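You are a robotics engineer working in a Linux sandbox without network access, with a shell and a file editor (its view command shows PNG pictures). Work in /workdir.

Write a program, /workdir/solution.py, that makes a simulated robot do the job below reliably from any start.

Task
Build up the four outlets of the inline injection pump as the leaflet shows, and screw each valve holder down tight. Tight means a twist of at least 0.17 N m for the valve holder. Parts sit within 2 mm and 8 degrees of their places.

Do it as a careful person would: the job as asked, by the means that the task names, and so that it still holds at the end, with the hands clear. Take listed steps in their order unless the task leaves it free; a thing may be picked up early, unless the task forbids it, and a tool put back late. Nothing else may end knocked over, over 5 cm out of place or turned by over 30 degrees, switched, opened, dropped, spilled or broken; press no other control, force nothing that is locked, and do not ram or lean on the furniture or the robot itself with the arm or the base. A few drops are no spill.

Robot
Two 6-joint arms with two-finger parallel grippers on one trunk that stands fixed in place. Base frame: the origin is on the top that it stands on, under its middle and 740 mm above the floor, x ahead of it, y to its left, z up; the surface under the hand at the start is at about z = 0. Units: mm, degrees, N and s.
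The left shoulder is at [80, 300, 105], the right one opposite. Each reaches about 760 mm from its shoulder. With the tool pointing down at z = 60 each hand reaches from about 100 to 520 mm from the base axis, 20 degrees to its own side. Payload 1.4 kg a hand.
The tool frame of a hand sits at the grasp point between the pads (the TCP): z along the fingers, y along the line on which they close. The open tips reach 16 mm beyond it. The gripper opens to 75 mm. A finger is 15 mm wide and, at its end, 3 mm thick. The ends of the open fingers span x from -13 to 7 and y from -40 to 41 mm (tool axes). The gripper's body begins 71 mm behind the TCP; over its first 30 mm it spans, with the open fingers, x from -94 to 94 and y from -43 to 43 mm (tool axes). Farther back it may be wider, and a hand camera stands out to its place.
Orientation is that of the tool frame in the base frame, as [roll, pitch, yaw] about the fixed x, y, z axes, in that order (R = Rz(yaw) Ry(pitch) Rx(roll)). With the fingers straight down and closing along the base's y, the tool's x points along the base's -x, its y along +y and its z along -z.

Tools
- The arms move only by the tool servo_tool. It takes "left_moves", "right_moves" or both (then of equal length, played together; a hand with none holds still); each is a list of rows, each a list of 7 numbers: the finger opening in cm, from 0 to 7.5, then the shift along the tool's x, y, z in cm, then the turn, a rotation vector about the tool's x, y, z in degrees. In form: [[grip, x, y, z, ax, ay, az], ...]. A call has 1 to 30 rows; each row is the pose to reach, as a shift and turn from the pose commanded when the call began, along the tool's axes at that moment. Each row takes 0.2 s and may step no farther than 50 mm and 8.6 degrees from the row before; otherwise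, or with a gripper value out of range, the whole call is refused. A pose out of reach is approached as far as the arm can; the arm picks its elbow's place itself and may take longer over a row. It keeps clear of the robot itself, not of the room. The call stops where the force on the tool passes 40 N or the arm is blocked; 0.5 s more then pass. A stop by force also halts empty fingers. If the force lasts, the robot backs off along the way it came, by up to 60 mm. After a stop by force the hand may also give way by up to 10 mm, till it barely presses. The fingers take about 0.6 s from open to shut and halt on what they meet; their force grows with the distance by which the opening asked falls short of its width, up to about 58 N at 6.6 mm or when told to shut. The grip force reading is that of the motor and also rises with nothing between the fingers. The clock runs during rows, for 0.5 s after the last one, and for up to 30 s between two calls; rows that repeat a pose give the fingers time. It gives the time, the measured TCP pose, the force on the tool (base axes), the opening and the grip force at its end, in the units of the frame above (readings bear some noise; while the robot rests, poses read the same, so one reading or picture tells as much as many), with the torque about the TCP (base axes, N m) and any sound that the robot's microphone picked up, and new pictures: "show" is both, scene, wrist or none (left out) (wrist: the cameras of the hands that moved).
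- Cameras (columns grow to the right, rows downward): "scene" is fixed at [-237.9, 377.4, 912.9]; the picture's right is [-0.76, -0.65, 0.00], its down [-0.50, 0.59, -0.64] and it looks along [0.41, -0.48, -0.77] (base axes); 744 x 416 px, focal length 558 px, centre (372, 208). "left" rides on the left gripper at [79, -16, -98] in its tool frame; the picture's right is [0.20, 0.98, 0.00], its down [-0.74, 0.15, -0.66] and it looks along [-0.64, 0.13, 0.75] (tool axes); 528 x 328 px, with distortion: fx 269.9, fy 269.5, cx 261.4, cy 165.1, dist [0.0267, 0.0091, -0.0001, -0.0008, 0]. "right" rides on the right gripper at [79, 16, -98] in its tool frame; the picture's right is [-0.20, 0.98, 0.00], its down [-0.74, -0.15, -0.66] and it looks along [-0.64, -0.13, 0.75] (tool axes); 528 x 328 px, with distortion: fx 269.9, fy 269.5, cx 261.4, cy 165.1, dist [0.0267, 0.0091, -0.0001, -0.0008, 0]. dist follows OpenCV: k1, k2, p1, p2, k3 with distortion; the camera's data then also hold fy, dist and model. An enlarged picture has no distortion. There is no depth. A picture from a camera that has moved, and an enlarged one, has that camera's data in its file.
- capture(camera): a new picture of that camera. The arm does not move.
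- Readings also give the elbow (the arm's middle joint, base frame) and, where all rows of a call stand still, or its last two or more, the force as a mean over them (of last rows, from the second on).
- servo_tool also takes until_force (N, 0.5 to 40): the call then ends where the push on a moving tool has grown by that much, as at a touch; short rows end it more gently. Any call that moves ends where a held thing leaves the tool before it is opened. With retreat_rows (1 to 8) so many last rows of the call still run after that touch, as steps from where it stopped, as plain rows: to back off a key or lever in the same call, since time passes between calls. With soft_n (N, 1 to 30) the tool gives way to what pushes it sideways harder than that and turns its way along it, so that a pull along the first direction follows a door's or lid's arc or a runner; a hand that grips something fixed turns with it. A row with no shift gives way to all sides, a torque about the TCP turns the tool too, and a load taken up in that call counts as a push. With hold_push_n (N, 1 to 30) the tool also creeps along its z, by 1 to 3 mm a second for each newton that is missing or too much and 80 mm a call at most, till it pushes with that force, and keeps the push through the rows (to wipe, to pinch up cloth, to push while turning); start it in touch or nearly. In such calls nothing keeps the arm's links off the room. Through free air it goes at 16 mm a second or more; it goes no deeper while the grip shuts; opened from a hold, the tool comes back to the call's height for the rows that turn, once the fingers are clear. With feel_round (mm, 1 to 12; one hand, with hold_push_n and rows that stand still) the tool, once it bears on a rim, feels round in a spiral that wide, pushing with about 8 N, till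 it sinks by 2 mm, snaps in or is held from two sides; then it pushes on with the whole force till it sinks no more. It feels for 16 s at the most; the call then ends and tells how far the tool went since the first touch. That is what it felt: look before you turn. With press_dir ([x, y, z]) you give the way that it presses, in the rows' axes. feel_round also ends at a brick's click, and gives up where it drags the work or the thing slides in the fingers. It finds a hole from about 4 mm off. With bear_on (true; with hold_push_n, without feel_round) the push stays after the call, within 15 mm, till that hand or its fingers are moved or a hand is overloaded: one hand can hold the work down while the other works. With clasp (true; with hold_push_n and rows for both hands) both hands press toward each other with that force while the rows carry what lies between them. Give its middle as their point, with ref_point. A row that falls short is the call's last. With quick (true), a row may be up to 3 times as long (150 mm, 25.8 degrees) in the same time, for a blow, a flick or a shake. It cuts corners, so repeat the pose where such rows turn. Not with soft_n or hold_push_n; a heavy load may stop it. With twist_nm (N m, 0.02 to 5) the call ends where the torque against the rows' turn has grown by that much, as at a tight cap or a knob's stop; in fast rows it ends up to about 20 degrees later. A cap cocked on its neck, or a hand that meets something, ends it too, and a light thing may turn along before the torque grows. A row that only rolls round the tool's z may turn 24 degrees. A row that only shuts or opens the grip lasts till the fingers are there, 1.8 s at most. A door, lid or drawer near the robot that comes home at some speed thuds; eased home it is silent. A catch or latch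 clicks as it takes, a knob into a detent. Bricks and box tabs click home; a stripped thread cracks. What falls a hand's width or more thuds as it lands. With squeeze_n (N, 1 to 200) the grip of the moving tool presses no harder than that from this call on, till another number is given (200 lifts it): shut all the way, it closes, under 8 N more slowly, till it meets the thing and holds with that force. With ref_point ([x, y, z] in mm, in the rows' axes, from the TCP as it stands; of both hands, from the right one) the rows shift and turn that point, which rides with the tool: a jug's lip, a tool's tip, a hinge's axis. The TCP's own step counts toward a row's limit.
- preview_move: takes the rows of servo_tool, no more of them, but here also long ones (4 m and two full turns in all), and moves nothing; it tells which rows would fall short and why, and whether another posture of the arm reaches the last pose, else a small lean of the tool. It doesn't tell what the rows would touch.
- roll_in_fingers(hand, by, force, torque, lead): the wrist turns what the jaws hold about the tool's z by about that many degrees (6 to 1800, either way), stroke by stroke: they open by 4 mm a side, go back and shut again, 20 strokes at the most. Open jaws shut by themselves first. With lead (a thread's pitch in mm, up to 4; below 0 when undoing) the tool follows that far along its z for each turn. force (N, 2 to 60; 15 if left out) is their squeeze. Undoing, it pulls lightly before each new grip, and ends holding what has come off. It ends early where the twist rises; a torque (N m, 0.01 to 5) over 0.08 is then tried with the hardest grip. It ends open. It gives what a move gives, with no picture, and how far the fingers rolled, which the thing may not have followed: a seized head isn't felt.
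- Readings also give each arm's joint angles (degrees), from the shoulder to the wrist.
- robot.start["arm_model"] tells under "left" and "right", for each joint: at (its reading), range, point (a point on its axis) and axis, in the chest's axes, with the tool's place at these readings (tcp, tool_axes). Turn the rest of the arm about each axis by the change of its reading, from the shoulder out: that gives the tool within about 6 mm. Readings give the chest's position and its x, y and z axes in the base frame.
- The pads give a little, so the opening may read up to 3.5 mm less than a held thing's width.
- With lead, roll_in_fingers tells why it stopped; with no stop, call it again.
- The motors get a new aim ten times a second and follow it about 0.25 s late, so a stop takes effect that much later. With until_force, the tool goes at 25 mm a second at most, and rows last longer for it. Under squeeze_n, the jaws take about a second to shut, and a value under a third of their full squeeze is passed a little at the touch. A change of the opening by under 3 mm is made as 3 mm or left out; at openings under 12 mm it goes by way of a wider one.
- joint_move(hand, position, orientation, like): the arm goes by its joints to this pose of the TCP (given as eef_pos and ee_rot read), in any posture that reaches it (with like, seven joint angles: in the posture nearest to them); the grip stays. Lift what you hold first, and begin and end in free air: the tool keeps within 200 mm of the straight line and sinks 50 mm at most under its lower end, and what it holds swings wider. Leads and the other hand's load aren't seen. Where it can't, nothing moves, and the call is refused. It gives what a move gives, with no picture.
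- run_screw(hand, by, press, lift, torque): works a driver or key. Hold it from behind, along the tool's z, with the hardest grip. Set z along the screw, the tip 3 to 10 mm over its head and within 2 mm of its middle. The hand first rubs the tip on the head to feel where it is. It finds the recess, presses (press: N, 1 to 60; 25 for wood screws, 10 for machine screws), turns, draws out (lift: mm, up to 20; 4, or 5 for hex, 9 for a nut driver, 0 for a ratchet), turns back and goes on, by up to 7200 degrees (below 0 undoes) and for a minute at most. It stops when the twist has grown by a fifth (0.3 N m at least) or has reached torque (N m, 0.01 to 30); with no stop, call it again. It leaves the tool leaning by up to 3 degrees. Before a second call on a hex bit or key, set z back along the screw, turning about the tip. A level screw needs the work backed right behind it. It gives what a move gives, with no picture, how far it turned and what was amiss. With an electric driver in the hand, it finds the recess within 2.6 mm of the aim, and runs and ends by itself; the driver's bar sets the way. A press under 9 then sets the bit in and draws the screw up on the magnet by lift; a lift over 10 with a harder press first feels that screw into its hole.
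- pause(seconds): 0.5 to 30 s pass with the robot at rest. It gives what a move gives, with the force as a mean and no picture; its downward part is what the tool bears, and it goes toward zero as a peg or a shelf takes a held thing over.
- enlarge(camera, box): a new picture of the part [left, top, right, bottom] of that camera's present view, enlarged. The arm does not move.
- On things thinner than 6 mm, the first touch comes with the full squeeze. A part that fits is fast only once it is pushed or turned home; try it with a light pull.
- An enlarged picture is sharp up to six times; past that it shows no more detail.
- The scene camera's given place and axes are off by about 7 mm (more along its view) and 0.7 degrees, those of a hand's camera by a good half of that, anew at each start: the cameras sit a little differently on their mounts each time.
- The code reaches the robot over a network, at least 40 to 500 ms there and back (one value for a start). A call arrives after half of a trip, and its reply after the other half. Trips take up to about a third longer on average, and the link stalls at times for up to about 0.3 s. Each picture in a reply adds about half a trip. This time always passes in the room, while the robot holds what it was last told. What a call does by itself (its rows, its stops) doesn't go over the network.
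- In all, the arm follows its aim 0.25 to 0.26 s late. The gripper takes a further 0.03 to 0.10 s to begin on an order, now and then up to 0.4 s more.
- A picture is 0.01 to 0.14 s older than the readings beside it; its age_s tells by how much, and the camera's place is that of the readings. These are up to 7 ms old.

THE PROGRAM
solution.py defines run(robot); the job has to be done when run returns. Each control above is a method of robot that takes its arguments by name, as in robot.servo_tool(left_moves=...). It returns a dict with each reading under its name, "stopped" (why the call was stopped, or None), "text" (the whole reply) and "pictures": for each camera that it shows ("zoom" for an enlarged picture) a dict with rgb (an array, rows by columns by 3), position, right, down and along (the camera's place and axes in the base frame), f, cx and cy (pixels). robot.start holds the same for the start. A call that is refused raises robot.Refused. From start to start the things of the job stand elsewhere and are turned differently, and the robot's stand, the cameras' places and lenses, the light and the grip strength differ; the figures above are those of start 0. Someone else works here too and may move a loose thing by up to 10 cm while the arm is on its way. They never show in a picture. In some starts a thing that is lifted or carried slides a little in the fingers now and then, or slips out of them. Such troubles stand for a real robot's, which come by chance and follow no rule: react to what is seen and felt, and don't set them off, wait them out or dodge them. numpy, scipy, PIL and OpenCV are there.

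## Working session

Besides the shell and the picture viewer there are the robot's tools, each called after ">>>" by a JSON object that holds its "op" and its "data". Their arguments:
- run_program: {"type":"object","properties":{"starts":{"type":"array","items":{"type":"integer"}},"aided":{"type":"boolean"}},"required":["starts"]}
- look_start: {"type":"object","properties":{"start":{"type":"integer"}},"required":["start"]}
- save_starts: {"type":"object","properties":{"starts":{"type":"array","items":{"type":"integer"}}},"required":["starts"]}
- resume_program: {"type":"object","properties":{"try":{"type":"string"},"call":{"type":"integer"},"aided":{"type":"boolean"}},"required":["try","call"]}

Start 0 reads:
clock: 0.0
left_eef_pos: [398.6, 297.2, 130.9]
left_ee_rot: [-179.8, 0.2, -179.7]
left_force: [-0.5, -0.4, 0.2]
left_moment: [0.02, 0.0, 0.0]
left_width: 75.0
left_grip_force: 0.0
left_joint angles: [0.3, 24.9, 0.0, 72.8, 82.2, 89.8, 0.5]
left_elbow: [190.8, 299.2, 345.1]
right_eef_pos: [400.1, -297.8, 130.4]
right_ee_rot: [179.7, 0.5, 179.8]
right_force: [-0.8, 0.0, 0.0]
right_moment: [0.0, -0.02, -0.01]
right_width: 75.0
right_grip_force: 0.1
right_joint angles: [0.2, 24.9, 0.0, 72.8, 81.8, 89.7, 0.4]
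right_elbow: [190.9, -300.0, 344.8]
chest position: [0.1, 0.0, 105.1]
chest axes: [[1.0, 0.0, 0.0], [0.0, 1.0, 0.0], [0.0, 0.0, 1.0]]
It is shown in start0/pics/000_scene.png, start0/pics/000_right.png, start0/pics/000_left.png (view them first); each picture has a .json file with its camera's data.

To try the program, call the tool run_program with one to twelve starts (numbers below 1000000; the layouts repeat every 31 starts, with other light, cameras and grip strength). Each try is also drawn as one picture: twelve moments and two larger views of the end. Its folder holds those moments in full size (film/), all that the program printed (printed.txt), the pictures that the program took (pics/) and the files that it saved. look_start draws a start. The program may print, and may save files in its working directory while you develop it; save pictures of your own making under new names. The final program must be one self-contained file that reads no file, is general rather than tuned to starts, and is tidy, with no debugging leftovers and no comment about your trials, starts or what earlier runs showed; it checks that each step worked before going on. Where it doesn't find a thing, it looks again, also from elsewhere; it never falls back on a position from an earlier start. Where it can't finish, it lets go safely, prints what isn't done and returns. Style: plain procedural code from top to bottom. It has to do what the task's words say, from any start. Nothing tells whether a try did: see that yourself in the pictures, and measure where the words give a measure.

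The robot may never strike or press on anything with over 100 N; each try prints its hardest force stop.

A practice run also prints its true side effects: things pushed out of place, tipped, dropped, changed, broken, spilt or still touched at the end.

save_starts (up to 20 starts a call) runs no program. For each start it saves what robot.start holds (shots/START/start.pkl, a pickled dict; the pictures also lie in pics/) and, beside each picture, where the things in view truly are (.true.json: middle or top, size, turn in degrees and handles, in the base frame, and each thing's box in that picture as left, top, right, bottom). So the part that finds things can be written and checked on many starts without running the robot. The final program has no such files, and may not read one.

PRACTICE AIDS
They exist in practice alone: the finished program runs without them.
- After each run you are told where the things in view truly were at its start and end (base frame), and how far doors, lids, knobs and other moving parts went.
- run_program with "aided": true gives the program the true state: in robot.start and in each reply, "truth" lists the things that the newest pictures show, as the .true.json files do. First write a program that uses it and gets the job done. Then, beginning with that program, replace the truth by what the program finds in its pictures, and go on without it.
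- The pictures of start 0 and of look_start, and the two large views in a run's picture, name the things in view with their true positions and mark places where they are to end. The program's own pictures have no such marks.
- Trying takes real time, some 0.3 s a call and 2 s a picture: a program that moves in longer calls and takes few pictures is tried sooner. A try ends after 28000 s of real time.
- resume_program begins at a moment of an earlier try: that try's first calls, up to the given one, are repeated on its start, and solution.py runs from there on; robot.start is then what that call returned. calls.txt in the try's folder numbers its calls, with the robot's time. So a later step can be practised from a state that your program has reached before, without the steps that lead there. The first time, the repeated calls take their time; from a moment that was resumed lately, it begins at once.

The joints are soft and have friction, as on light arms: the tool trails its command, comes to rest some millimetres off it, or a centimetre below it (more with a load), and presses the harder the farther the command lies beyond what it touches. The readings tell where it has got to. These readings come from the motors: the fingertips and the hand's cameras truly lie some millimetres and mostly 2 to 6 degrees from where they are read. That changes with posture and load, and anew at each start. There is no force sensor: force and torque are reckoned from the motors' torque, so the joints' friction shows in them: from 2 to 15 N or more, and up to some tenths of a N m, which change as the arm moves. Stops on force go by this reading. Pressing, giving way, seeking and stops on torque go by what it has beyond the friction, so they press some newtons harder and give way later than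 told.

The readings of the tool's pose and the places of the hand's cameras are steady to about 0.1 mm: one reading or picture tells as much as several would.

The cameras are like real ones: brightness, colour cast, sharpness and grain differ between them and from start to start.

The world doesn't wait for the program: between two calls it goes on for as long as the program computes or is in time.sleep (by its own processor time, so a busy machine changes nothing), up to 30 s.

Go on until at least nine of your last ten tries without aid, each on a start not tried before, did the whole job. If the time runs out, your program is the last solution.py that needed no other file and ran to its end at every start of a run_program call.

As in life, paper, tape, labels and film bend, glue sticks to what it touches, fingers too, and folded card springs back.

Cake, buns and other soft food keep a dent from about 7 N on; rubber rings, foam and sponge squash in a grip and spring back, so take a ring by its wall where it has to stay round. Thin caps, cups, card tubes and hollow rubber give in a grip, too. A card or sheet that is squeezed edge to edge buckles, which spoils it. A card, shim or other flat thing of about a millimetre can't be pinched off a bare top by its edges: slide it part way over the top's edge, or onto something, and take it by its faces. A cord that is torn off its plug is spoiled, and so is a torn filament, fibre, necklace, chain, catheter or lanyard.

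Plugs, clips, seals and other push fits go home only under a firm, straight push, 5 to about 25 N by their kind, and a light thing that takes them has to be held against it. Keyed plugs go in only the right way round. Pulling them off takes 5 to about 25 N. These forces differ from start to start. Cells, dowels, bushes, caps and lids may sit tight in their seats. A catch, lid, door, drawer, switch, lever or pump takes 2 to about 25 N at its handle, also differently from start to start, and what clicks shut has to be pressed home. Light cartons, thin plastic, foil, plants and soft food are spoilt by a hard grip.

```bash
cd /workdir; ls -laR . | head -60; cat start0/pics/*.json
```

```text
.:
total 16
drwxr-xr-x  4 agent agent 4096 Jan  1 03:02 .
drwxr-xr-x 22 root  root  4096 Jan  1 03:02 ..
drwxr-xr-x  2 agent agent 4096 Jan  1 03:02 pics
drwxr-xr-x  3 agent agent 4096 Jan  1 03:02 start0

./pics:
total 8
drwxr-xr-x 2 agent agent 4096 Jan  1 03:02 .
drwxr-xr-x 4 agent agent 4096 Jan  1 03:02 ..

./start0:
total 12
drwxr-xr-x 3 agent agent 4096 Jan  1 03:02 .
drwxr-xr-x 4 agent agent 4096 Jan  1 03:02 ..
drwxr-xr-x 2 agent agent 4096 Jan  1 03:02 pics

./start0/pics:
total 980
drwxr-xr-x 2 agent agent   4096 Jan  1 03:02 .
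drwxr-xr-x 3 agent agent   4096 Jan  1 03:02 ..
-rw-r--r-- 1 agent agent    275 Jan  1  1970 000_left.json
-rw-r--r-- 1 agent agent 190283 Jan  1  1970 000_left.png
-rw-r--r-- 1 agent agent    275 Jan  1  1970 000_right.json
-rw-r--r-- 1 agent agent 233436 Jan  1  1970 000_right.png
-rw-r--r-- 1 agent agent    196 Jan  1  1970 000_scene.json
-rw-r--r-- 1 agent agent 556484 Jan  1  1970 000_scene.png
{"position": [319.7, 281.0, 228.9], "right": [-0.2068, 0.9783, -0.0052], "down": [0.7364, 0.1591, 0.6576], "along": [0.6442, 0.1322, -0.7534], "f": 269.9, "cx": 261.4, "cy": 165.1, "fy": 269.5, "dist": [0.0267, 0.0091, -0.0001, -0.0008, 0], "model": "radial", "age_s": 0.045}{"position": [321.1, -282.0, 227.9], "right": [0.2078, 0.9781, 0.0058], "down": [0.732, -0.1594, 0.6623], "along": [0.6488, -0.1335, -0.7492], "f": 269.9, "cx": 261.4, "cy": 165.1, "fy": 269.5, "dist": [0.0267, 0.0091, -0.0001, -0.0008, 0], "model": "radial", "age_s": 0.018}{"position": [-237.9, 377.4, 912.9], "right": [-0.7625, -0.647, 0.0], "down": [-0.4993, 0.5885, -0.6359], "along": [0.4114, -0.4849, -0.7718], "f": 557.6, "cx": 372.0, "cy": 208.0, "age_s": 0.112}
```

View /workdir/start0/pics/000_scene.png

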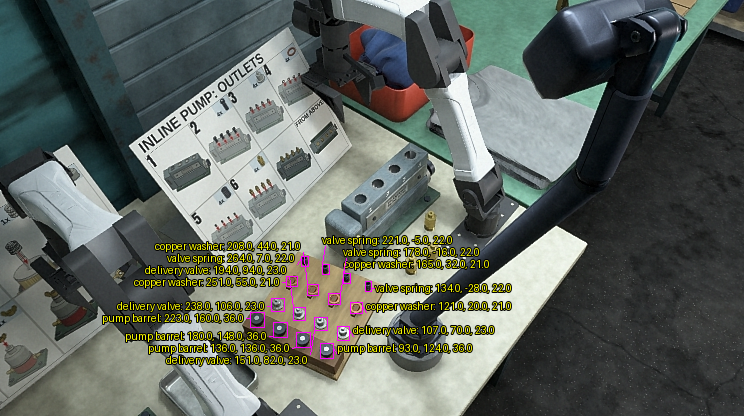

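View /workdir/start0/pics/000_right.png

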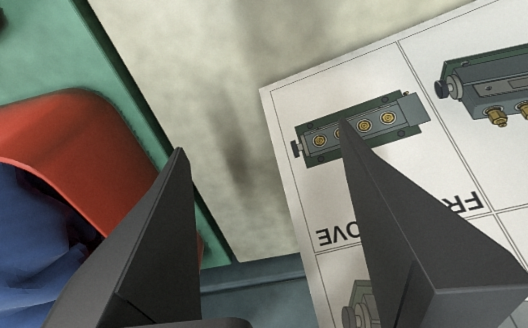

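View /workdir/start0/pics/000_left.png

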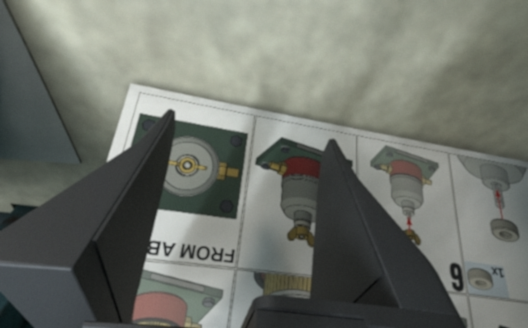

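```bash
cd /workdir; nproc; free -g; python3 -c "import cv2, numpy, scipy, sys; print(cv2.__version__, numpy.__version__, scipy.__version__, sys.version)"; pip list 2>/dev/null; cat > solution.py <<'E'
from PIL import Image
def run(robot):
    print(robot.start.keys())
    print(robot.start['text'])
    print(robot.start['arm_model'])
    print(robot.start.get('truth'))
    i=0
    for box in [[130,20,360,260],[140,130,230,220],[180,90,270,180],[220,50,310,140],[180,180,270,260],[220,140,310,220],[270,100,360,180],[320,135,450,245],[240,245,380,385],[380,200,460,290],[0,140,140,400],[240,290,320,360],[290,250,380,320]]:
        r=robot.enlarge(camera='scene',box=box)
        print(r['text'])
        Image.fromarray(r['pictures']['zoom']['rgb']).save('z%d.png'%i); i+=1
E
```

```text
2
               total        used        free      shared  buff/cache   available
Mem:               3           0           3           0           0           3
Swap:              0           0           0
4.12.0 2.3.5 1.16.1 3.13.15 (main, Aug  5 2026, 12:25:43) [GCC 15.3.0]
```

>>> {"op": "run_program", "data": {"starts": [0], "aided": true}}

```text
start 0: the program ran to its end; ended at 4 s after 13 calls; force stops 0; side effects: none; picture: runs/001_start0/film.png
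truly, at the start (base frame, mm): pump barrel middle [93.0, 124.0, 36.0], turned -75.0 degrees; delivery valve middle [107.0, 70.0, 23.0], turned -75.0 degrees; copper washer middle [121.0, 20.0, 21.0], turned -75.0 degrees; valve spring middle [134.0, -28.0, 22.0], turned -75.0 degrees; pump barrel middle [136.0, 136.0, 36.0], turned -75.0 degrees; delivery valve middle [151.0, 82.0, 23.0], turned -75.0 degrees; copper washer middle [165.0, 32.0, 21.0], turned -75.0 degrees; valve spring middle [178.0, -16.0, 22.0], turned -75.0 degrees; pump barrel middle [180.0, 148.0, 36.0], turned -75.0 degrees; delivery valve middle [194.0, 94.0, 23.0], turned -75.0 degrees; copper washer middle [208.0, 44.0, 21.0], turned -75.0 degrees; valve spring middle [221.0, -5.0, 22.0], turned -75.0 degrees; pump barrel middle [223.0, 160.0, 36.0], turned -75.0 degrees; delivery valve middle [238.0, 106.0, 23.0], turned -75.0 degrees; copper washer middle [251.0, 55.0, 21.0], turned -75.0 degrees; valve spring middle [264.0, 7.0, 22.0], turned -75.0 degrees
truly, at the end (base frame, mm): pump barrel middle [93.0, 124.0, 36.0], turned -75.0 degrees; delivery valve middle [107.0, 70.0, 23.0], turned -75.0 degrees; copper washer middle [121.0, 20.0, 21.0], turned -75.0 degrees; valve spring middle [134.0, -28.0, 22.0], turned -75.0 degrees; pump barrel middle [136.0, 136.0, 36.0], turned -75.0 degrees; delivery valve middle [151.0, 82.0, 23.0], turned -75.0 degrees; copper washer middle [165.0, 32.0, 21.0], turned -75.0 degrees; valve spring middle [178.0, -16.0, 22.0], turned -75.0 degrees; pump barrel middle [180.0, 148.0, 36.0], turned -75.0 degrees; delivery valve middle [194.0, 94.0, 23.0], turned -75.0 degrees; copper washer middle [208.0, 44.0, 21.0], turned -75.0 degrees; valve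 spring middle [221.0, -5.0, 22.0], turned -75.0 degrees; pump barrel middle [223.0, 160.0, 36.0], turned -75.0 degrees; delivery valve middle [238.0, 106.0, 23.0], turned -75.0 degrees; copper washer middle [251.0, 55.0, 21.0], turned -75.0 degrees; valve spring middle [264.0, 7.0, 22.0], turned -75.0 degrees
21.0, 20.0, 21.0], 'size': [22.0, 21.0, 2.0], 'yaw': -75.0, 'tilt': 0, 'foot_top_z': [20.0, 22.0]}, {'name': 'valve spring', 'centre': [134.0, -28.0, 22.0], 'size': [12.0, 12.0, 19.0], 'yaw': -75.0, 'tilt': 0, 'foot_top_z': [12.0, 31.0]}, {'name': 'pump barrel', 'centre': [136.0, 136.0, 36.0], 'size': [22.0, 22.0, 47.0], 'yaw': -75.0, 'tilt': 0, 'foot_top_z': [12.0, 59.0]}, {'name': 'delivery valve', 'centre': [151.0, 82.0, 23.0], 'size': [22.0, 22.0, 22.0], 'yaw': -75.0, 'tilt': 0, 'foot_top_z': [12.0, 34.0]}, {'name': 'copper washer', 'centre': [165.0, 32.0, 21.0], 'size': [22.0, 21.0, 2.0], 'yaw': -75.0, 'tilt': 0, 'foot_top_z': [20.0, 22.0]}, {'name': 'valve spring', 'centre': [178.0, -16.0, 22.0], 'size': [12.0, 12.0, 19.0], 'yaw': -75.0, 'tilt': 0, 'foot_top_z': [12.0, 31.0]}, {'name': 'pump barrel', 'centre': [180.0, 148.0, 36.0], 'size': [22.0, 22.0, 47.0], 'yaw': -75.0, 'tilt': 0, 'foot_top_z': [12.0, 59.0]}, {'name': 'delivery valve', 'centre': [194.0, 94.0, 23.0], 'size': [22.0, 22.0, 22.0], 'yaw': -75.0, 'tilt': 0, 'foot_top_z': [12.0, 34.0]}, {'name': 'copper washer', 'centre': [208.0, 44.0, 21.0], 'size': [22.0, 21.0, 2.0], 'yaw': -75.0, 'tilt': 0, 'foot_top_z': [20.0, 22.0]}, {'name': 'valve spring', 'centre': [221.0, -5.0, 22.0], 'size': [12.0, 12.0, 19.0], 'yaw': -75.0, 'tilt': 0, 'foot_top_z': [12.0, 31.0]}, {'name': 'pump barrel', 'centre': [223.0, 160.0, 36.0], 'size': [22.0, 22.0, 47.0], 'yaw': -75.0, 'tilt': 0, 'foot_top_z': [12.0, 59.0]}, {'name':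 'delivery valve', 'centre': [238.0, 106.0, 23.0], 'size': [22.0, 22.0, 22.0], 'yaw': -75.0, 'tilt': 0, 'foot_top_z': [12.0, 34.0]}, {'name': 'copper washer', 'centre': [251.0, 55.0, 21.0], 'size': [22.0, 21.0, 2.0], 'yaw': -75.0, 'tilt': 0, 'foot_top_z': [20.0, 22.0]}, {'name': 'valve spring', 'centre': [264.0, 7.0, 22.0], 'size': [12.0, 12.0, 19.0], 'yaw': -75.0, 'tilt': 0, 'foot_top_z': [12.0, 31.0]}]
1.73 times; it has an f, cx and cy of its own
4.62 times; it has an f, cx and cy of its own
4.62 times; it has an f, cx and cy of its own
4.62 times; it has an f, cx and cy of its own
5.20 times; it has an f, cx and cy of its own
5.20 times; it has an f, cx and cy of its own
5.20 times; it has an f, cx and cy of its own
3.78 times; it has an f, cx and cy of its own
2.97 times; it has an f, cx and cy of its own
4.62 times; it has an f, cx and cy of its own
1.60 times; it has an f, cx and cy of its own
5.94 times; it has an f, cx and cy of its own
5.94 times; it has an f, cx and cy of its own
```

>>> {"op": "save_starts", "data": {"starts": [0,1,2,3,4,5,6,7,8,9,10,11,12,13,14,15]}}

```text
shots/0: start.pkl, pics/000_scene.true.json, pics/000_right.true.json, pics/000_left.true.json
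shots/1: start.pkl, pics/000_scene.true.json, pics/000_right.true.json, pics/000_left.true.json
shots/2: start.pkl, pics/000_scene.true.json, pics/000_right.true.json, pics/000_left.true.json
shots/3: start.pkl, pics/000_scene.true.json, pics/000_right.true.json, pics/000_left.true.json
shots/4: start.pkl, pics/000_scene.true.json, pics/000_right.true.json, pics/000_left.true.json
shots/5: start.pkl, pics/000_scene.true.json, pics/000_right.true.json, pics/000_left.true.json
shots/6: start.pkl, pics/000_scene.true.json, pics/000_right.true.json, pics/000_left.true.json
shots/7: start.pkl, pics/000_scene.true.json, pics/000_right.true.json, pics/000_left.true.json
shots/8: start.pkl, pics/000_scene.true.json, pics/000_right.true.json, pics/000_left.true.json
shots/9: start.pkl, pics/000_scene.true.json, pics/000_right.true.json, pics/000_left.true.json
shots/10: start.pkl, pics/000_scene.true.json, pics/000_right.true.json, pics/000_left.true.json
shots/11: start.pkl, pics/000_scene.true.json, pics/000_right.true.json, pics/000_left.true.json
shots/12: start.pkl, pics/000_scene.true.json, pics/000_right.true.json, pics/000_left.true.json
shots/13: start.pkl, pics/000_scene.true.json, pics/000_right.true.json, pics/000_left.true.json
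shots/14: start.pkl, pics/000_scene.true.json, pics/000_right.true.json, pics/000_left.true.json
shots/15: start.pkl, pics/000_scene.true.json, pics/000_right.true.json, pics/000_left.true.json
```

```bash
cd /workdir; ls -R runs | head -60; head -c 5000 runs/001_start0/printed.txt; cat runs/001_start0/calls.txt; cat shots/0/pics/000_scene.true.json | head -c 2500
```

```text
runs:
001_start0

runs/001_start0:
calls.txt
film
film.png
pics
printed.txt
solution.py
z0.png
z1.png
z10.png
z11.png
z12.png
z2.png
z3.png
z4.png
z5.png
z6.png
z7.png
z8.png
z9.png

runs/001_start0/film:
00_0s.png
01_0s.png
02_0s.png
03_0s.png
04_0s.png
05_0s.png
06_4s.png
07_4s.png
08_4s.png
09_4s.png
10_4s.png
11_4s.png

runs/001_start0/pics:
000_left.json
000_left.png
000_right.json
000_right.png
000_scene.json
000_scene.png
001_zoom.json
001_zoom.png
002_zoom.json
002_zoom.png
003_zoom.json
003_zoom.png
004_zoom.json
004_zoom.png
005_zoom.json
005_zoom.png
006_zoom.json
006_zoom.png
007_zoom.json
007_zoom.png
008_zoom.json
dict_keys(['stopped', 'text', 'clock', 'left_eef_pos', 'left_ee_rot', 'left_force', 'left_moment', 'left_width', 'left_grip_force', 'left_joint angles', 'left_elbow', 'right_eef_pos', 'right_ee_rot', 'right_force', 'right_moment', 'right_width', 'right_grip_force', 'right_joint angles', 'right_elbow', 'chest position', 'chest axes', 'truth', 'pictures', 'arm_model'])
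clock: 0.0
left_eef_pos: [398.6, 297.2, 130.9]
left_ee_rot: [-179.8, 0.2, -179.7]
left_force: [-0.5, -0.4, 0.2]
left_moment: [0.02, 0.0, 0.0]
left_width: 75.0
left_grip_force: 0.0
left_joint angles: [0.3, 24.9, 0.0, 72.8, 82.2, 89.8, 0.5]
left_elbow: [190.8, 299.2, 345.1]
right_eef_pos: [400.1, -297.8, 130.4]
right_ee_rot: [179.7, 0.5, 179.8]
right_force: [-0.8, 0.0, 0.0]
right_moment: [0.0, -0.02, -0.01]
right_width: 75.0
right_grip_force: 0.1
right_joint angles: [0.2, 24.9, 0.0, 72.8, 81.8, 89.7, 0.4]
right_elbow: [190.9, -300.0, 344.8]
chest position: [0.1, 0.0, 105.1]
chest axes: [[1.0, 0.0, 0.0], [0.0, 1.0, 0.0], [0.0, 0.0, 1.0]]
{'left': {'at': [0.25, 24.87, 0.0, 72.76, 82.19, 89.77, 0.54], 'range': [[-148.0, 173.0], [-88.0, 118.0], [0.0, 0.0], [2.0, 175.0], [-88.0, 88.0], [2.0, 178.0], [-118.0, 118.0]], 'point': [[60.0, 300.0, -40.9], [80.0, 299.9, 0.0], [80.0, 299.9, 0.0], [191.0, 299.4, 239.5], [441.8, 298.3, 266.5], [481.6, 298.1, 192.6], [442.2, 298.2, 157.2]], 'axis': [[0.0, 0.0, -1.0], [0.0044, 1.0, 0.0], [0.0, 0.0, 0.0], [0.0044, 1.0, 0.0], [0.0044, 1.0, 0.0], [1.0, -0.0044, 0.0031], [-0.0031, 0.004, 1.0]], 'slides': [False, False, False, False, False, False, False], 'tcp': [398.6, 297.4, 26.0], 'tool_axes': [[-1.0, -0.0051, -0.0031], [-0.0051, 1.0, -0.004], [0.0031, -0.004, -1.0]]}, 'right': {'at': [0.21, 24.87, 0.0, 72.82, 81.8, 89.74, 0.43], 'range': [[-148.0, 173.0], [-88.0, 118.0], [0.0, 0.0], [2.0, 175.0], [-88.0, 88.0], [2.0, 178.0], [-118.0, 118.0]], 'point': [[60.0, -300.0, -40.9], [80.0, -299.9, 0.0], [80.0, -299.9, 0.0], [191.0, -299.5, 239.6], [441.8, -298.6, 266.3], [482.0, -298.5, 192.6], [442.8, -298.5, 157.0]], 'axis': [[0.0, 0.0, 1.0], [-0.0036, 1.0, 0.0], [0.0, 0.0, 0.0], [-0.0036, 1.0, 0.0], [-0.0036, 1.0, 0.0], [-1.0, -0.0036, -0.009], [0.009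, 0.0046, -1.0]], 'slides': [False, False, False, False, False, False, False], 'tcp': [400.0, -297.7, 25.6], 'tool_axes': [[-1.0, 0.0039, -0.009], [0.0038, 1.0, 0.0046], [0.009, 0.0046, -1.0]]}}
[{'name': 'pump barrel', 'centre': [93.0, 124.0, 36.0], 'size': [22.0, 22.0, 47.0], 'yaw': -75.0, 'tilt': 0, 'foot_top_z': [12.0, 59.0]}, {'name': 'delivery valve', 'centre': [107.0, 70.0, 23.0], 'size': [22.0, 22.0, 22.0], 'yaw': -75.0, 'tilt': 0, 'foot_top_z': [12.0, 34.0]}, {'name': 'copper washer', 'centre': [121.0, 20.0, 21.0], 'size': [22.0, 21.0, 2.0], 'yaw': -75.0, 'tilt': 0, 'foot_top_z': [20.0, 22.0]}, {'name': 'valve spring', 'centre': [134.0, -28.0, 22.0], 'size': [12.0, 12.0, 19.0], 'yaw': -75.0, 'tilt': 0, 'foot_top_z': [12.0, 31.0]}, {'name': 'pump barrel', 'centre': [136.0, 136.0, 36.0], 'size': [22.0, 22.0, 47.0], 'yaw': -75.0, 'tilt': 0, 'foot_top_z': [12.0, 59.0]}, {'name': 'delivery valve', 'centre': [151.0, 82.0, 23.0], 'size': [22.0, 22.0, 22.0], 'yaw': -75.0, 'tilt': 0, 'foot_top_z': [12.0, 34.0]}, {'name': 'copper washer', 'centre': [165.0, 32.0, 21.0], 'size': [22.0, 21.0, 2.0], 'yaw': -75.0, 'tilt': 0, 'foot_top_z': [20.0, 22.0]}, {'name': 'valve spring', 'centre': [178.0, -16.0, 22.0], 'size': [12.0, 12.0, 19.0], 'yaw': -75.0, 'tilt': 0, 'foot_top_z': [12.0, 31.0]}, {'name': 'pump barrel', 'centre': [180.0, 148.0, 36.0], 'size': [22.0, 22.0, 47.0], 'yaw': -75.0, 'tilt': 0, 'foot_top_z': [12.0, 59.0]}, {'name': 'delivery valve', 'centre': [194.0, 94.0, 23.0], 'size': [22.0, 22.0, 22.0], 'yaw': -75.0, 'tilt': 0, 'foot_top_z': [12.0, 34.0]}, {'name': 'copper washer', 'centre': [208.0, 44.0, 21.0], 'size': [22.0, 21.0, 2.0], 'yaw': -75.0, 'tilt': 0, 'foot_top_z': [20.0, 22.0]}, {'name': 'valve spring', 'centre': [221.0, -5.0, 22.0], 'size': [12.0, 12.0, 19.0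], 'yaw': -75.0, 'tilt': 0, 'foot_top_z': [12.0, 31.0]}, {'name': 'pump barrel', 'centre': [223.0, 160.0, 36.0], 'size': [22.0, 22.0, 47.0], 'yaw': -75.0, 'tilt': 0, 'foot_top_z': [12.0, 59.0]}, {'name': 'delivery valve', 'centre': [238.0, 106.0, 23.0], 'size': [22.0, 22.0, 22.0], 'yaw': -75.0, 'tilt': 0, 'foot_top_z': [12.0, 34.0]}, {'name': 'copper washer', 'centre': [251.0, 55.0, 21.0], 'size': [22.0, 21.0, 2.0], 'yaw': -75.0, 'tilt': 0, 'foot_top_z': [20.0, 22.0]}, {'name': 'valve spring', 'centre': [264.0, 7.0, 22.0], 'size': [12.0, 12.0, 19.0], 'yaw': -75.0, 'tilt': 0, 'foot_top_z': [12.0, 31.0]}]
1.73 times; it has an f, cx and cy of its own
4.62 times; it has an f, cx and cy of its own
4.62 times; it has an f, cx and cy of its own
4.62 times; it has an f, cx and cy of its own
5.20 times; it has an f, cx and cy of its own
5.20 times; it has an f, cx and cy of its own
5.20 times; it has an f, cx and cy of its own
3.78 times; it has an f, cx and cy of its own
2.97 times; it has an f, cx and cy of its o1 0.1 s enlarge
2 0.4 s enlarge
3 0.7 s enlarge
4 1.0 s enlarge
5 1.3 s enlarge
6 1.6 s enlarge
7 1.9 s enlarge
8 2.2 s enlarge
9 2.6 s enlarge
10 2.9 s enlarge
11 3.2 s enlarge
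12 3.5 s enlarge
13 3.8 s enlarge
{"time_s": 0.0, "things": [{"name": "pump barrel", "centre": [93.0, 124.0, 36.0], "size": [22.0, 22.0, 47.0], "yaw": -75.0, "tilt": 0, "foot_top_z": [12.0, 59.0], "box": [320, 343, 333, 358]}, {"name": "delivery valve", "centre": [107.0, 70.0, 23.0], "size": [22.0, 22.0, 22.0], "yaw": -75.0, "tilt": 0, "foot_top_z": [12.0, 34.0], "box": [337, 326, 349, 340]}, {"name": "copper washer", "centre": [121.0, 20.0, 21.0], "size": [22.0, 21.0, 2.0], "yaw": -75.0, "tilt": 0, "foot_top_z": [20.0, 22.0], "box": [350, 302, 362, 313]}, {"name": "valve spring", "centre": [134.0, -28.0, 22.0], "size": [12.0, 12.0, 19.0], "yaw": -75.0, "tilt": 0, "foot_top_z": [12.0, 31.0], "box": [365, 281, 371, 291]}, {"name": "pump barrel", "centre": [136.0, 136.0, 36.0], "size": [22.0, 22.0, 47.0], "yaw": -75.0, "tilt": 0, "foot_top_z": [12.0, 59.0], "box": [296, 332, 310, 347]}, {"name": "delivery valve", "centre": [151.0, 82.0, 23.0], "size": [22.0, 22.0, 22.0], "yaw": -75.0, "tilt": 0, "foot_top_z": [12.0, 34.0], "box": [314, 317, 327, 330]}, {"name": "copper washer", "centre": [165.0, 32.0, 21.0], "size": [22.0, 21.0, 2.0], "yaw": -75.0, "tilt": 0, "foot_top_z": [20.0, 22.0], "box": [328, 293, 340, 304]}, {"name": "valve spring", "centre": [178.0, -16.0, 22.0], "size": [12.0, 12.0, 19.0], "yaw": -75.0, "tilt": 0, "foot_top_z": [12.0, 31.0], "box": [343, 273, 350, 283]}, {"name": "pump barrel", "centre": [180.0, 148.0, 36.0], "size": [22.0, 22.0, 47.0], "yaw": -75.0, "tilt": 0, "foot_top_z": [12.0, 59.0], "box": [273, 322, 287, 337]}, {"name": "delivery valve", "centre": [194.0, 94.0, 23.0], "size": [22.0, 22.0, 22.0], "yaw": -75.0, "tilt": 0, "foot_top_z": [12.0, 34.0], "box": [293, 307, 305, 320]}, {"name": "copper washer", "centre": [208.0, 44.0, 21.0], "size":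 [22.0, 21.0, 2.0], "yaw": -75.0, "tilt": 0, "foot_top_z": [20.0, 22.0], "box": [307, 284, 318, 295]}, {"name": "valve spring", "centre": [221.0, -5.0, 22.0], "size": [12.0, 12.0, 19.0], "yaw": -75.0, "tilt": 0, "foot_top_z": [12.0, 31.0], "box": [322, 264, 329, 274]}, {"name": "pump barrel", "centre": [223.0, 160.0, 36.0], "size": [22.0, 22.0, 47.0], "yaw": -75.0, "tilt": 0, "foot_top_z": [12.0, 59.0], "box": [250, 312, 264, 327]}, {"name": "delivery valve", "centre": [238.0, 106.0, 23.0], "size": [22.0, 22.0, 22.0], "yaw": -75.0, "tilt": 0, "foot_top_z": [12.0, 34.0], "box": [271, 298, 284, 311]}, {"name": "copper washer", "centre": [251.0, 55.0, 21.0], "size": [22.0, 21.0, 2.0], "yaw": -75.0, "tilt": 0, "foot_top_z": [2
```

View /workdir/runs/001_start0/film.png

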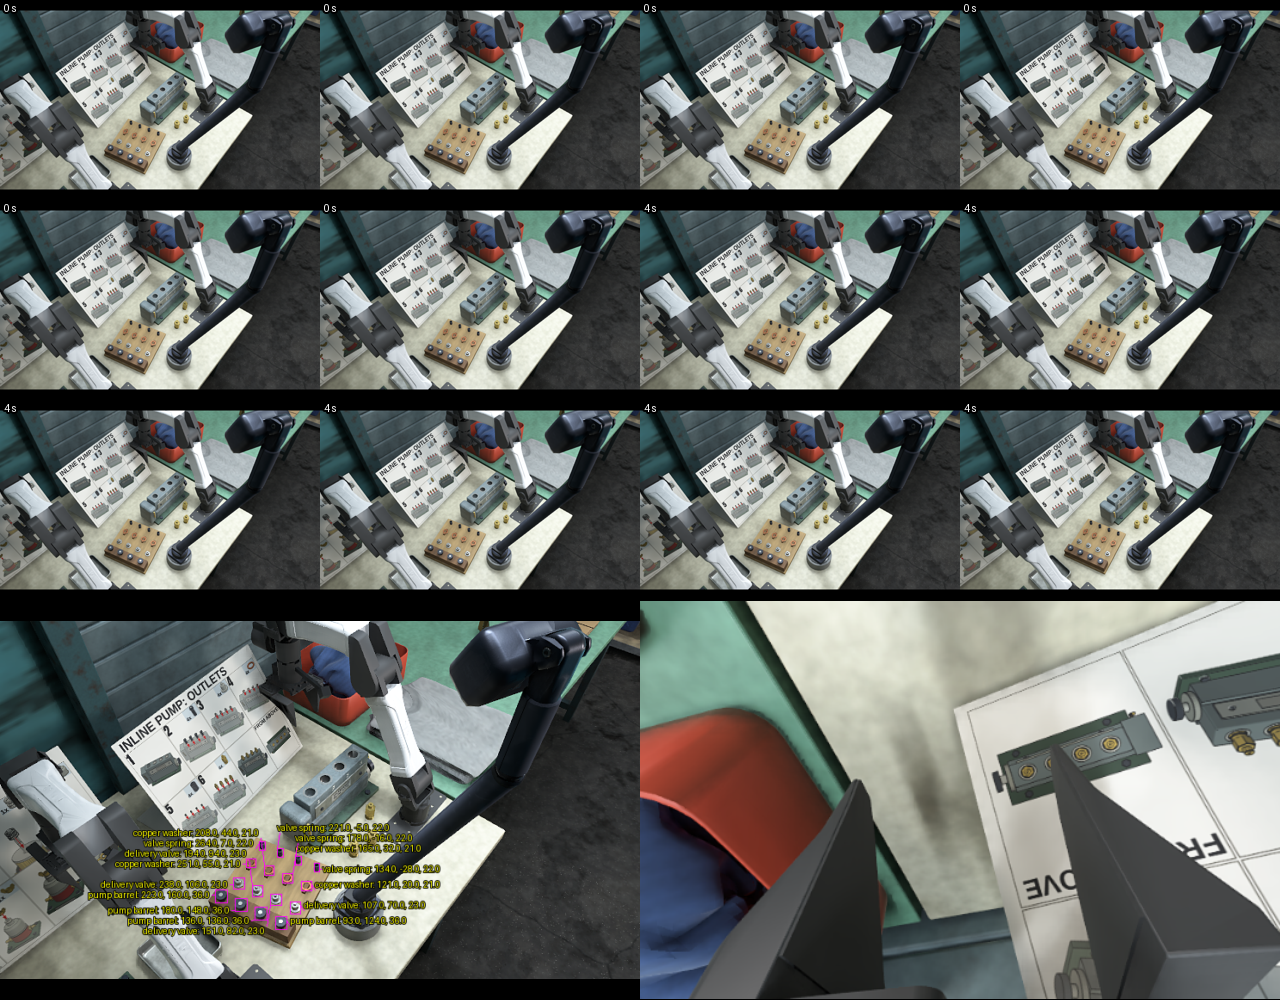

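View /workdir/runs/001_start0/z0.png

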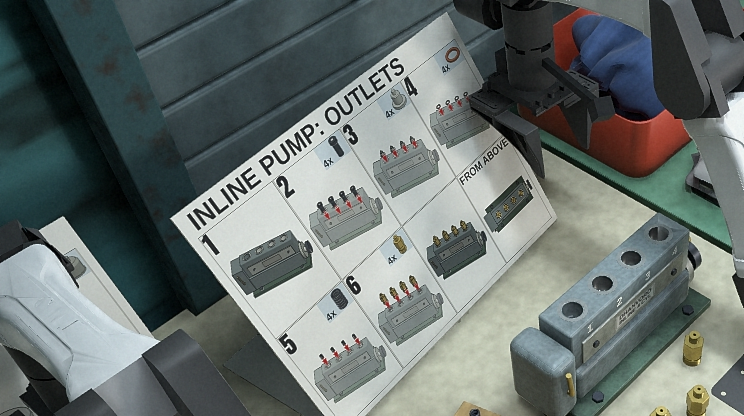

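```bash
cd /workdir; cat > mont.py <<'E'
import sys
from PIL import Image
def mont(files,out,cols,scale=1.0):
    ims=[Image.open(f).convert('RGB') if isinstance(f,str) else Image.fromarray(f) for f in files]
    ims=[i.resize((int(i.width*scale),int(i.height*scale)),Image.LANCZOS) for i in ims]
    w=max(i.width for i in ims);h=max(i.height for i in ims)
    rows=(len(ims)+cols-1)//cols
    M=Image.new('RGB',(w*cols,h*rows))
    for k,i in enumerate(ims): M.paste(i,((k%cols)*w,(k//cols)*h))
    M.save(out)
if __name__=='__main__':
    mont(sys.argv[4:],sys.argv[1],int(sys.argv[2]),float(sys.argv[3]))
E
python3 mont.py /tmp/m1.png 3 1.1 runs/001_start0/z{1,2,3,4,5,6}.png;python3 mont.py /tmp/m2.png 3 1.1 runs/001_start0/z{7,8,9,10,11,12}.png;  python3 mont.py /tmp/m3.png 3 0.8 shots/{1,2,3,4,5,6,7,8,9,10,11,12}/pics/000_scene.png
```

```text
(no output)
```

View /tmp/m1.png

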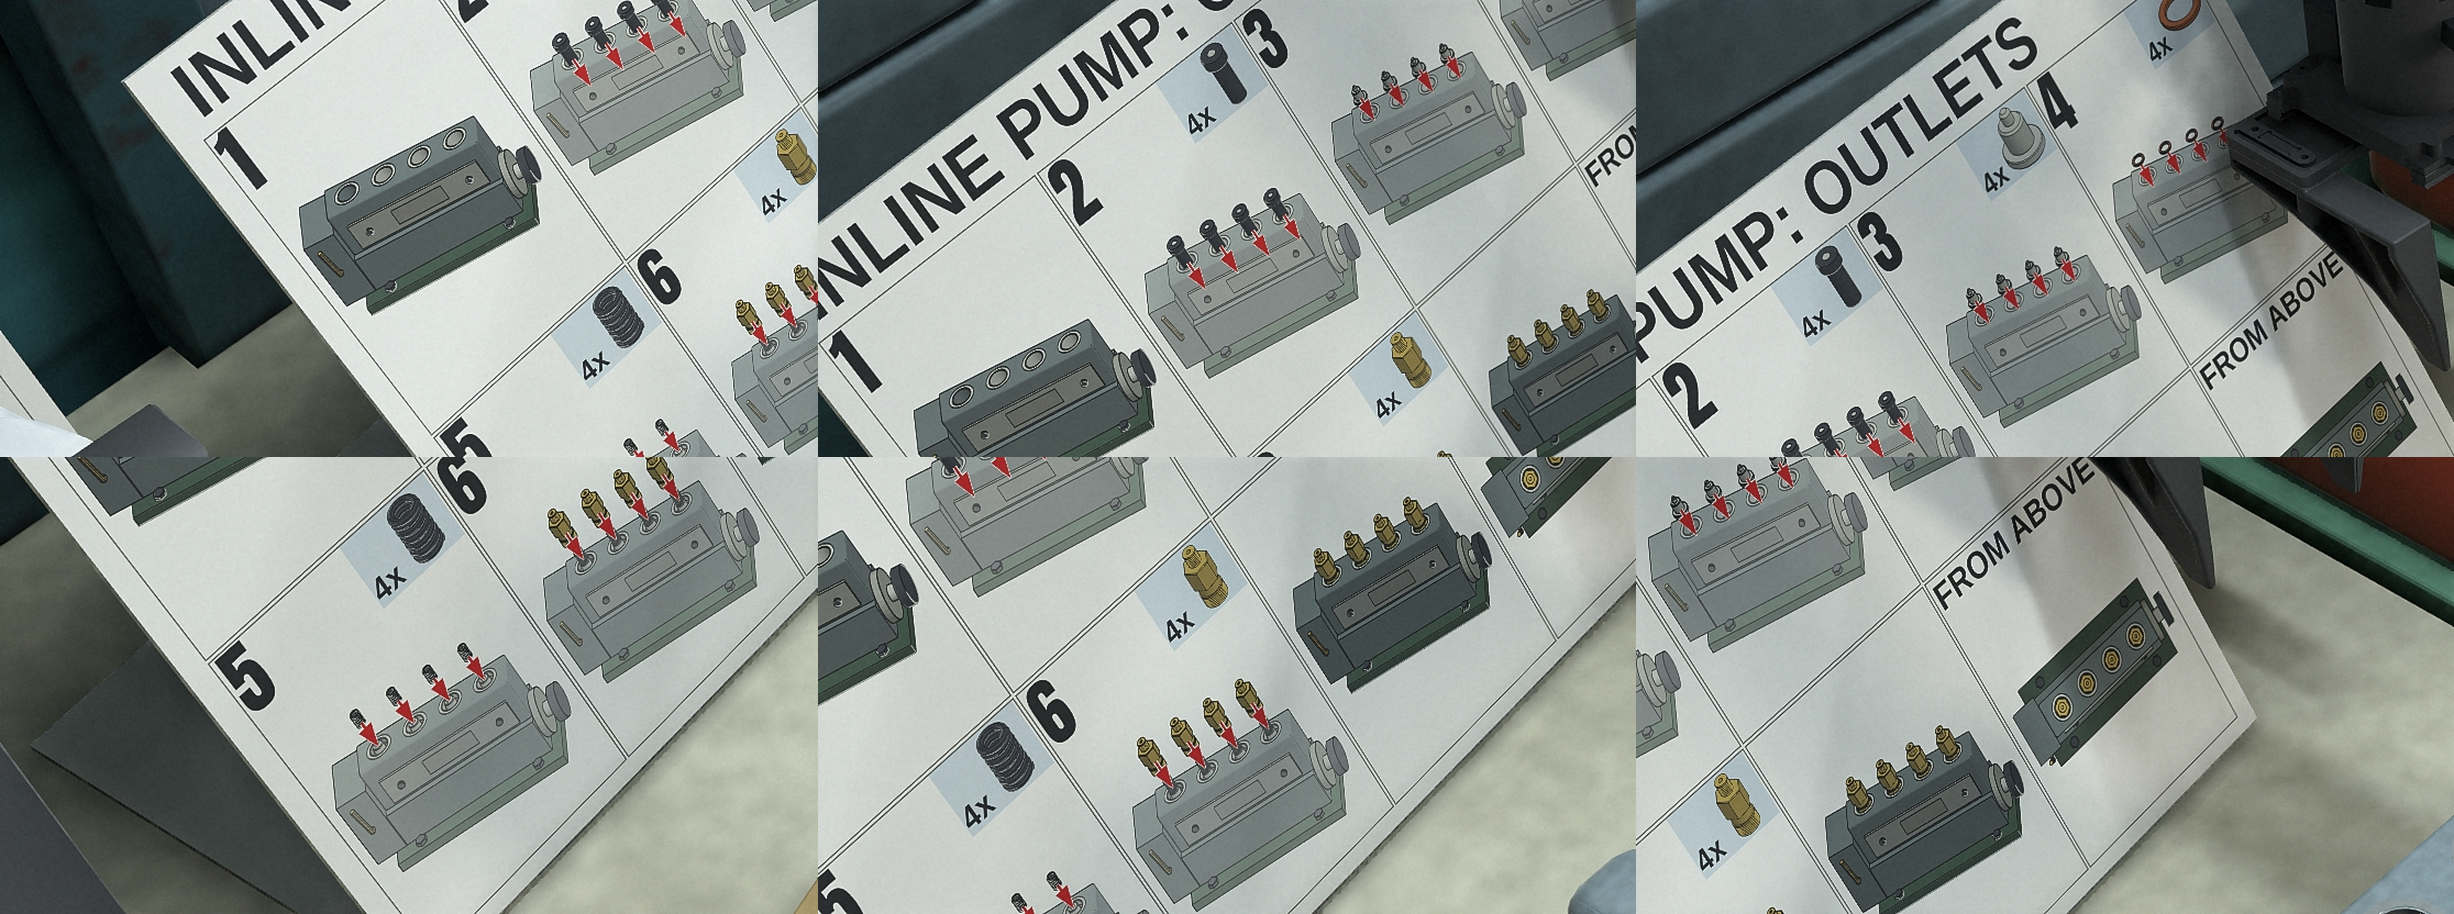

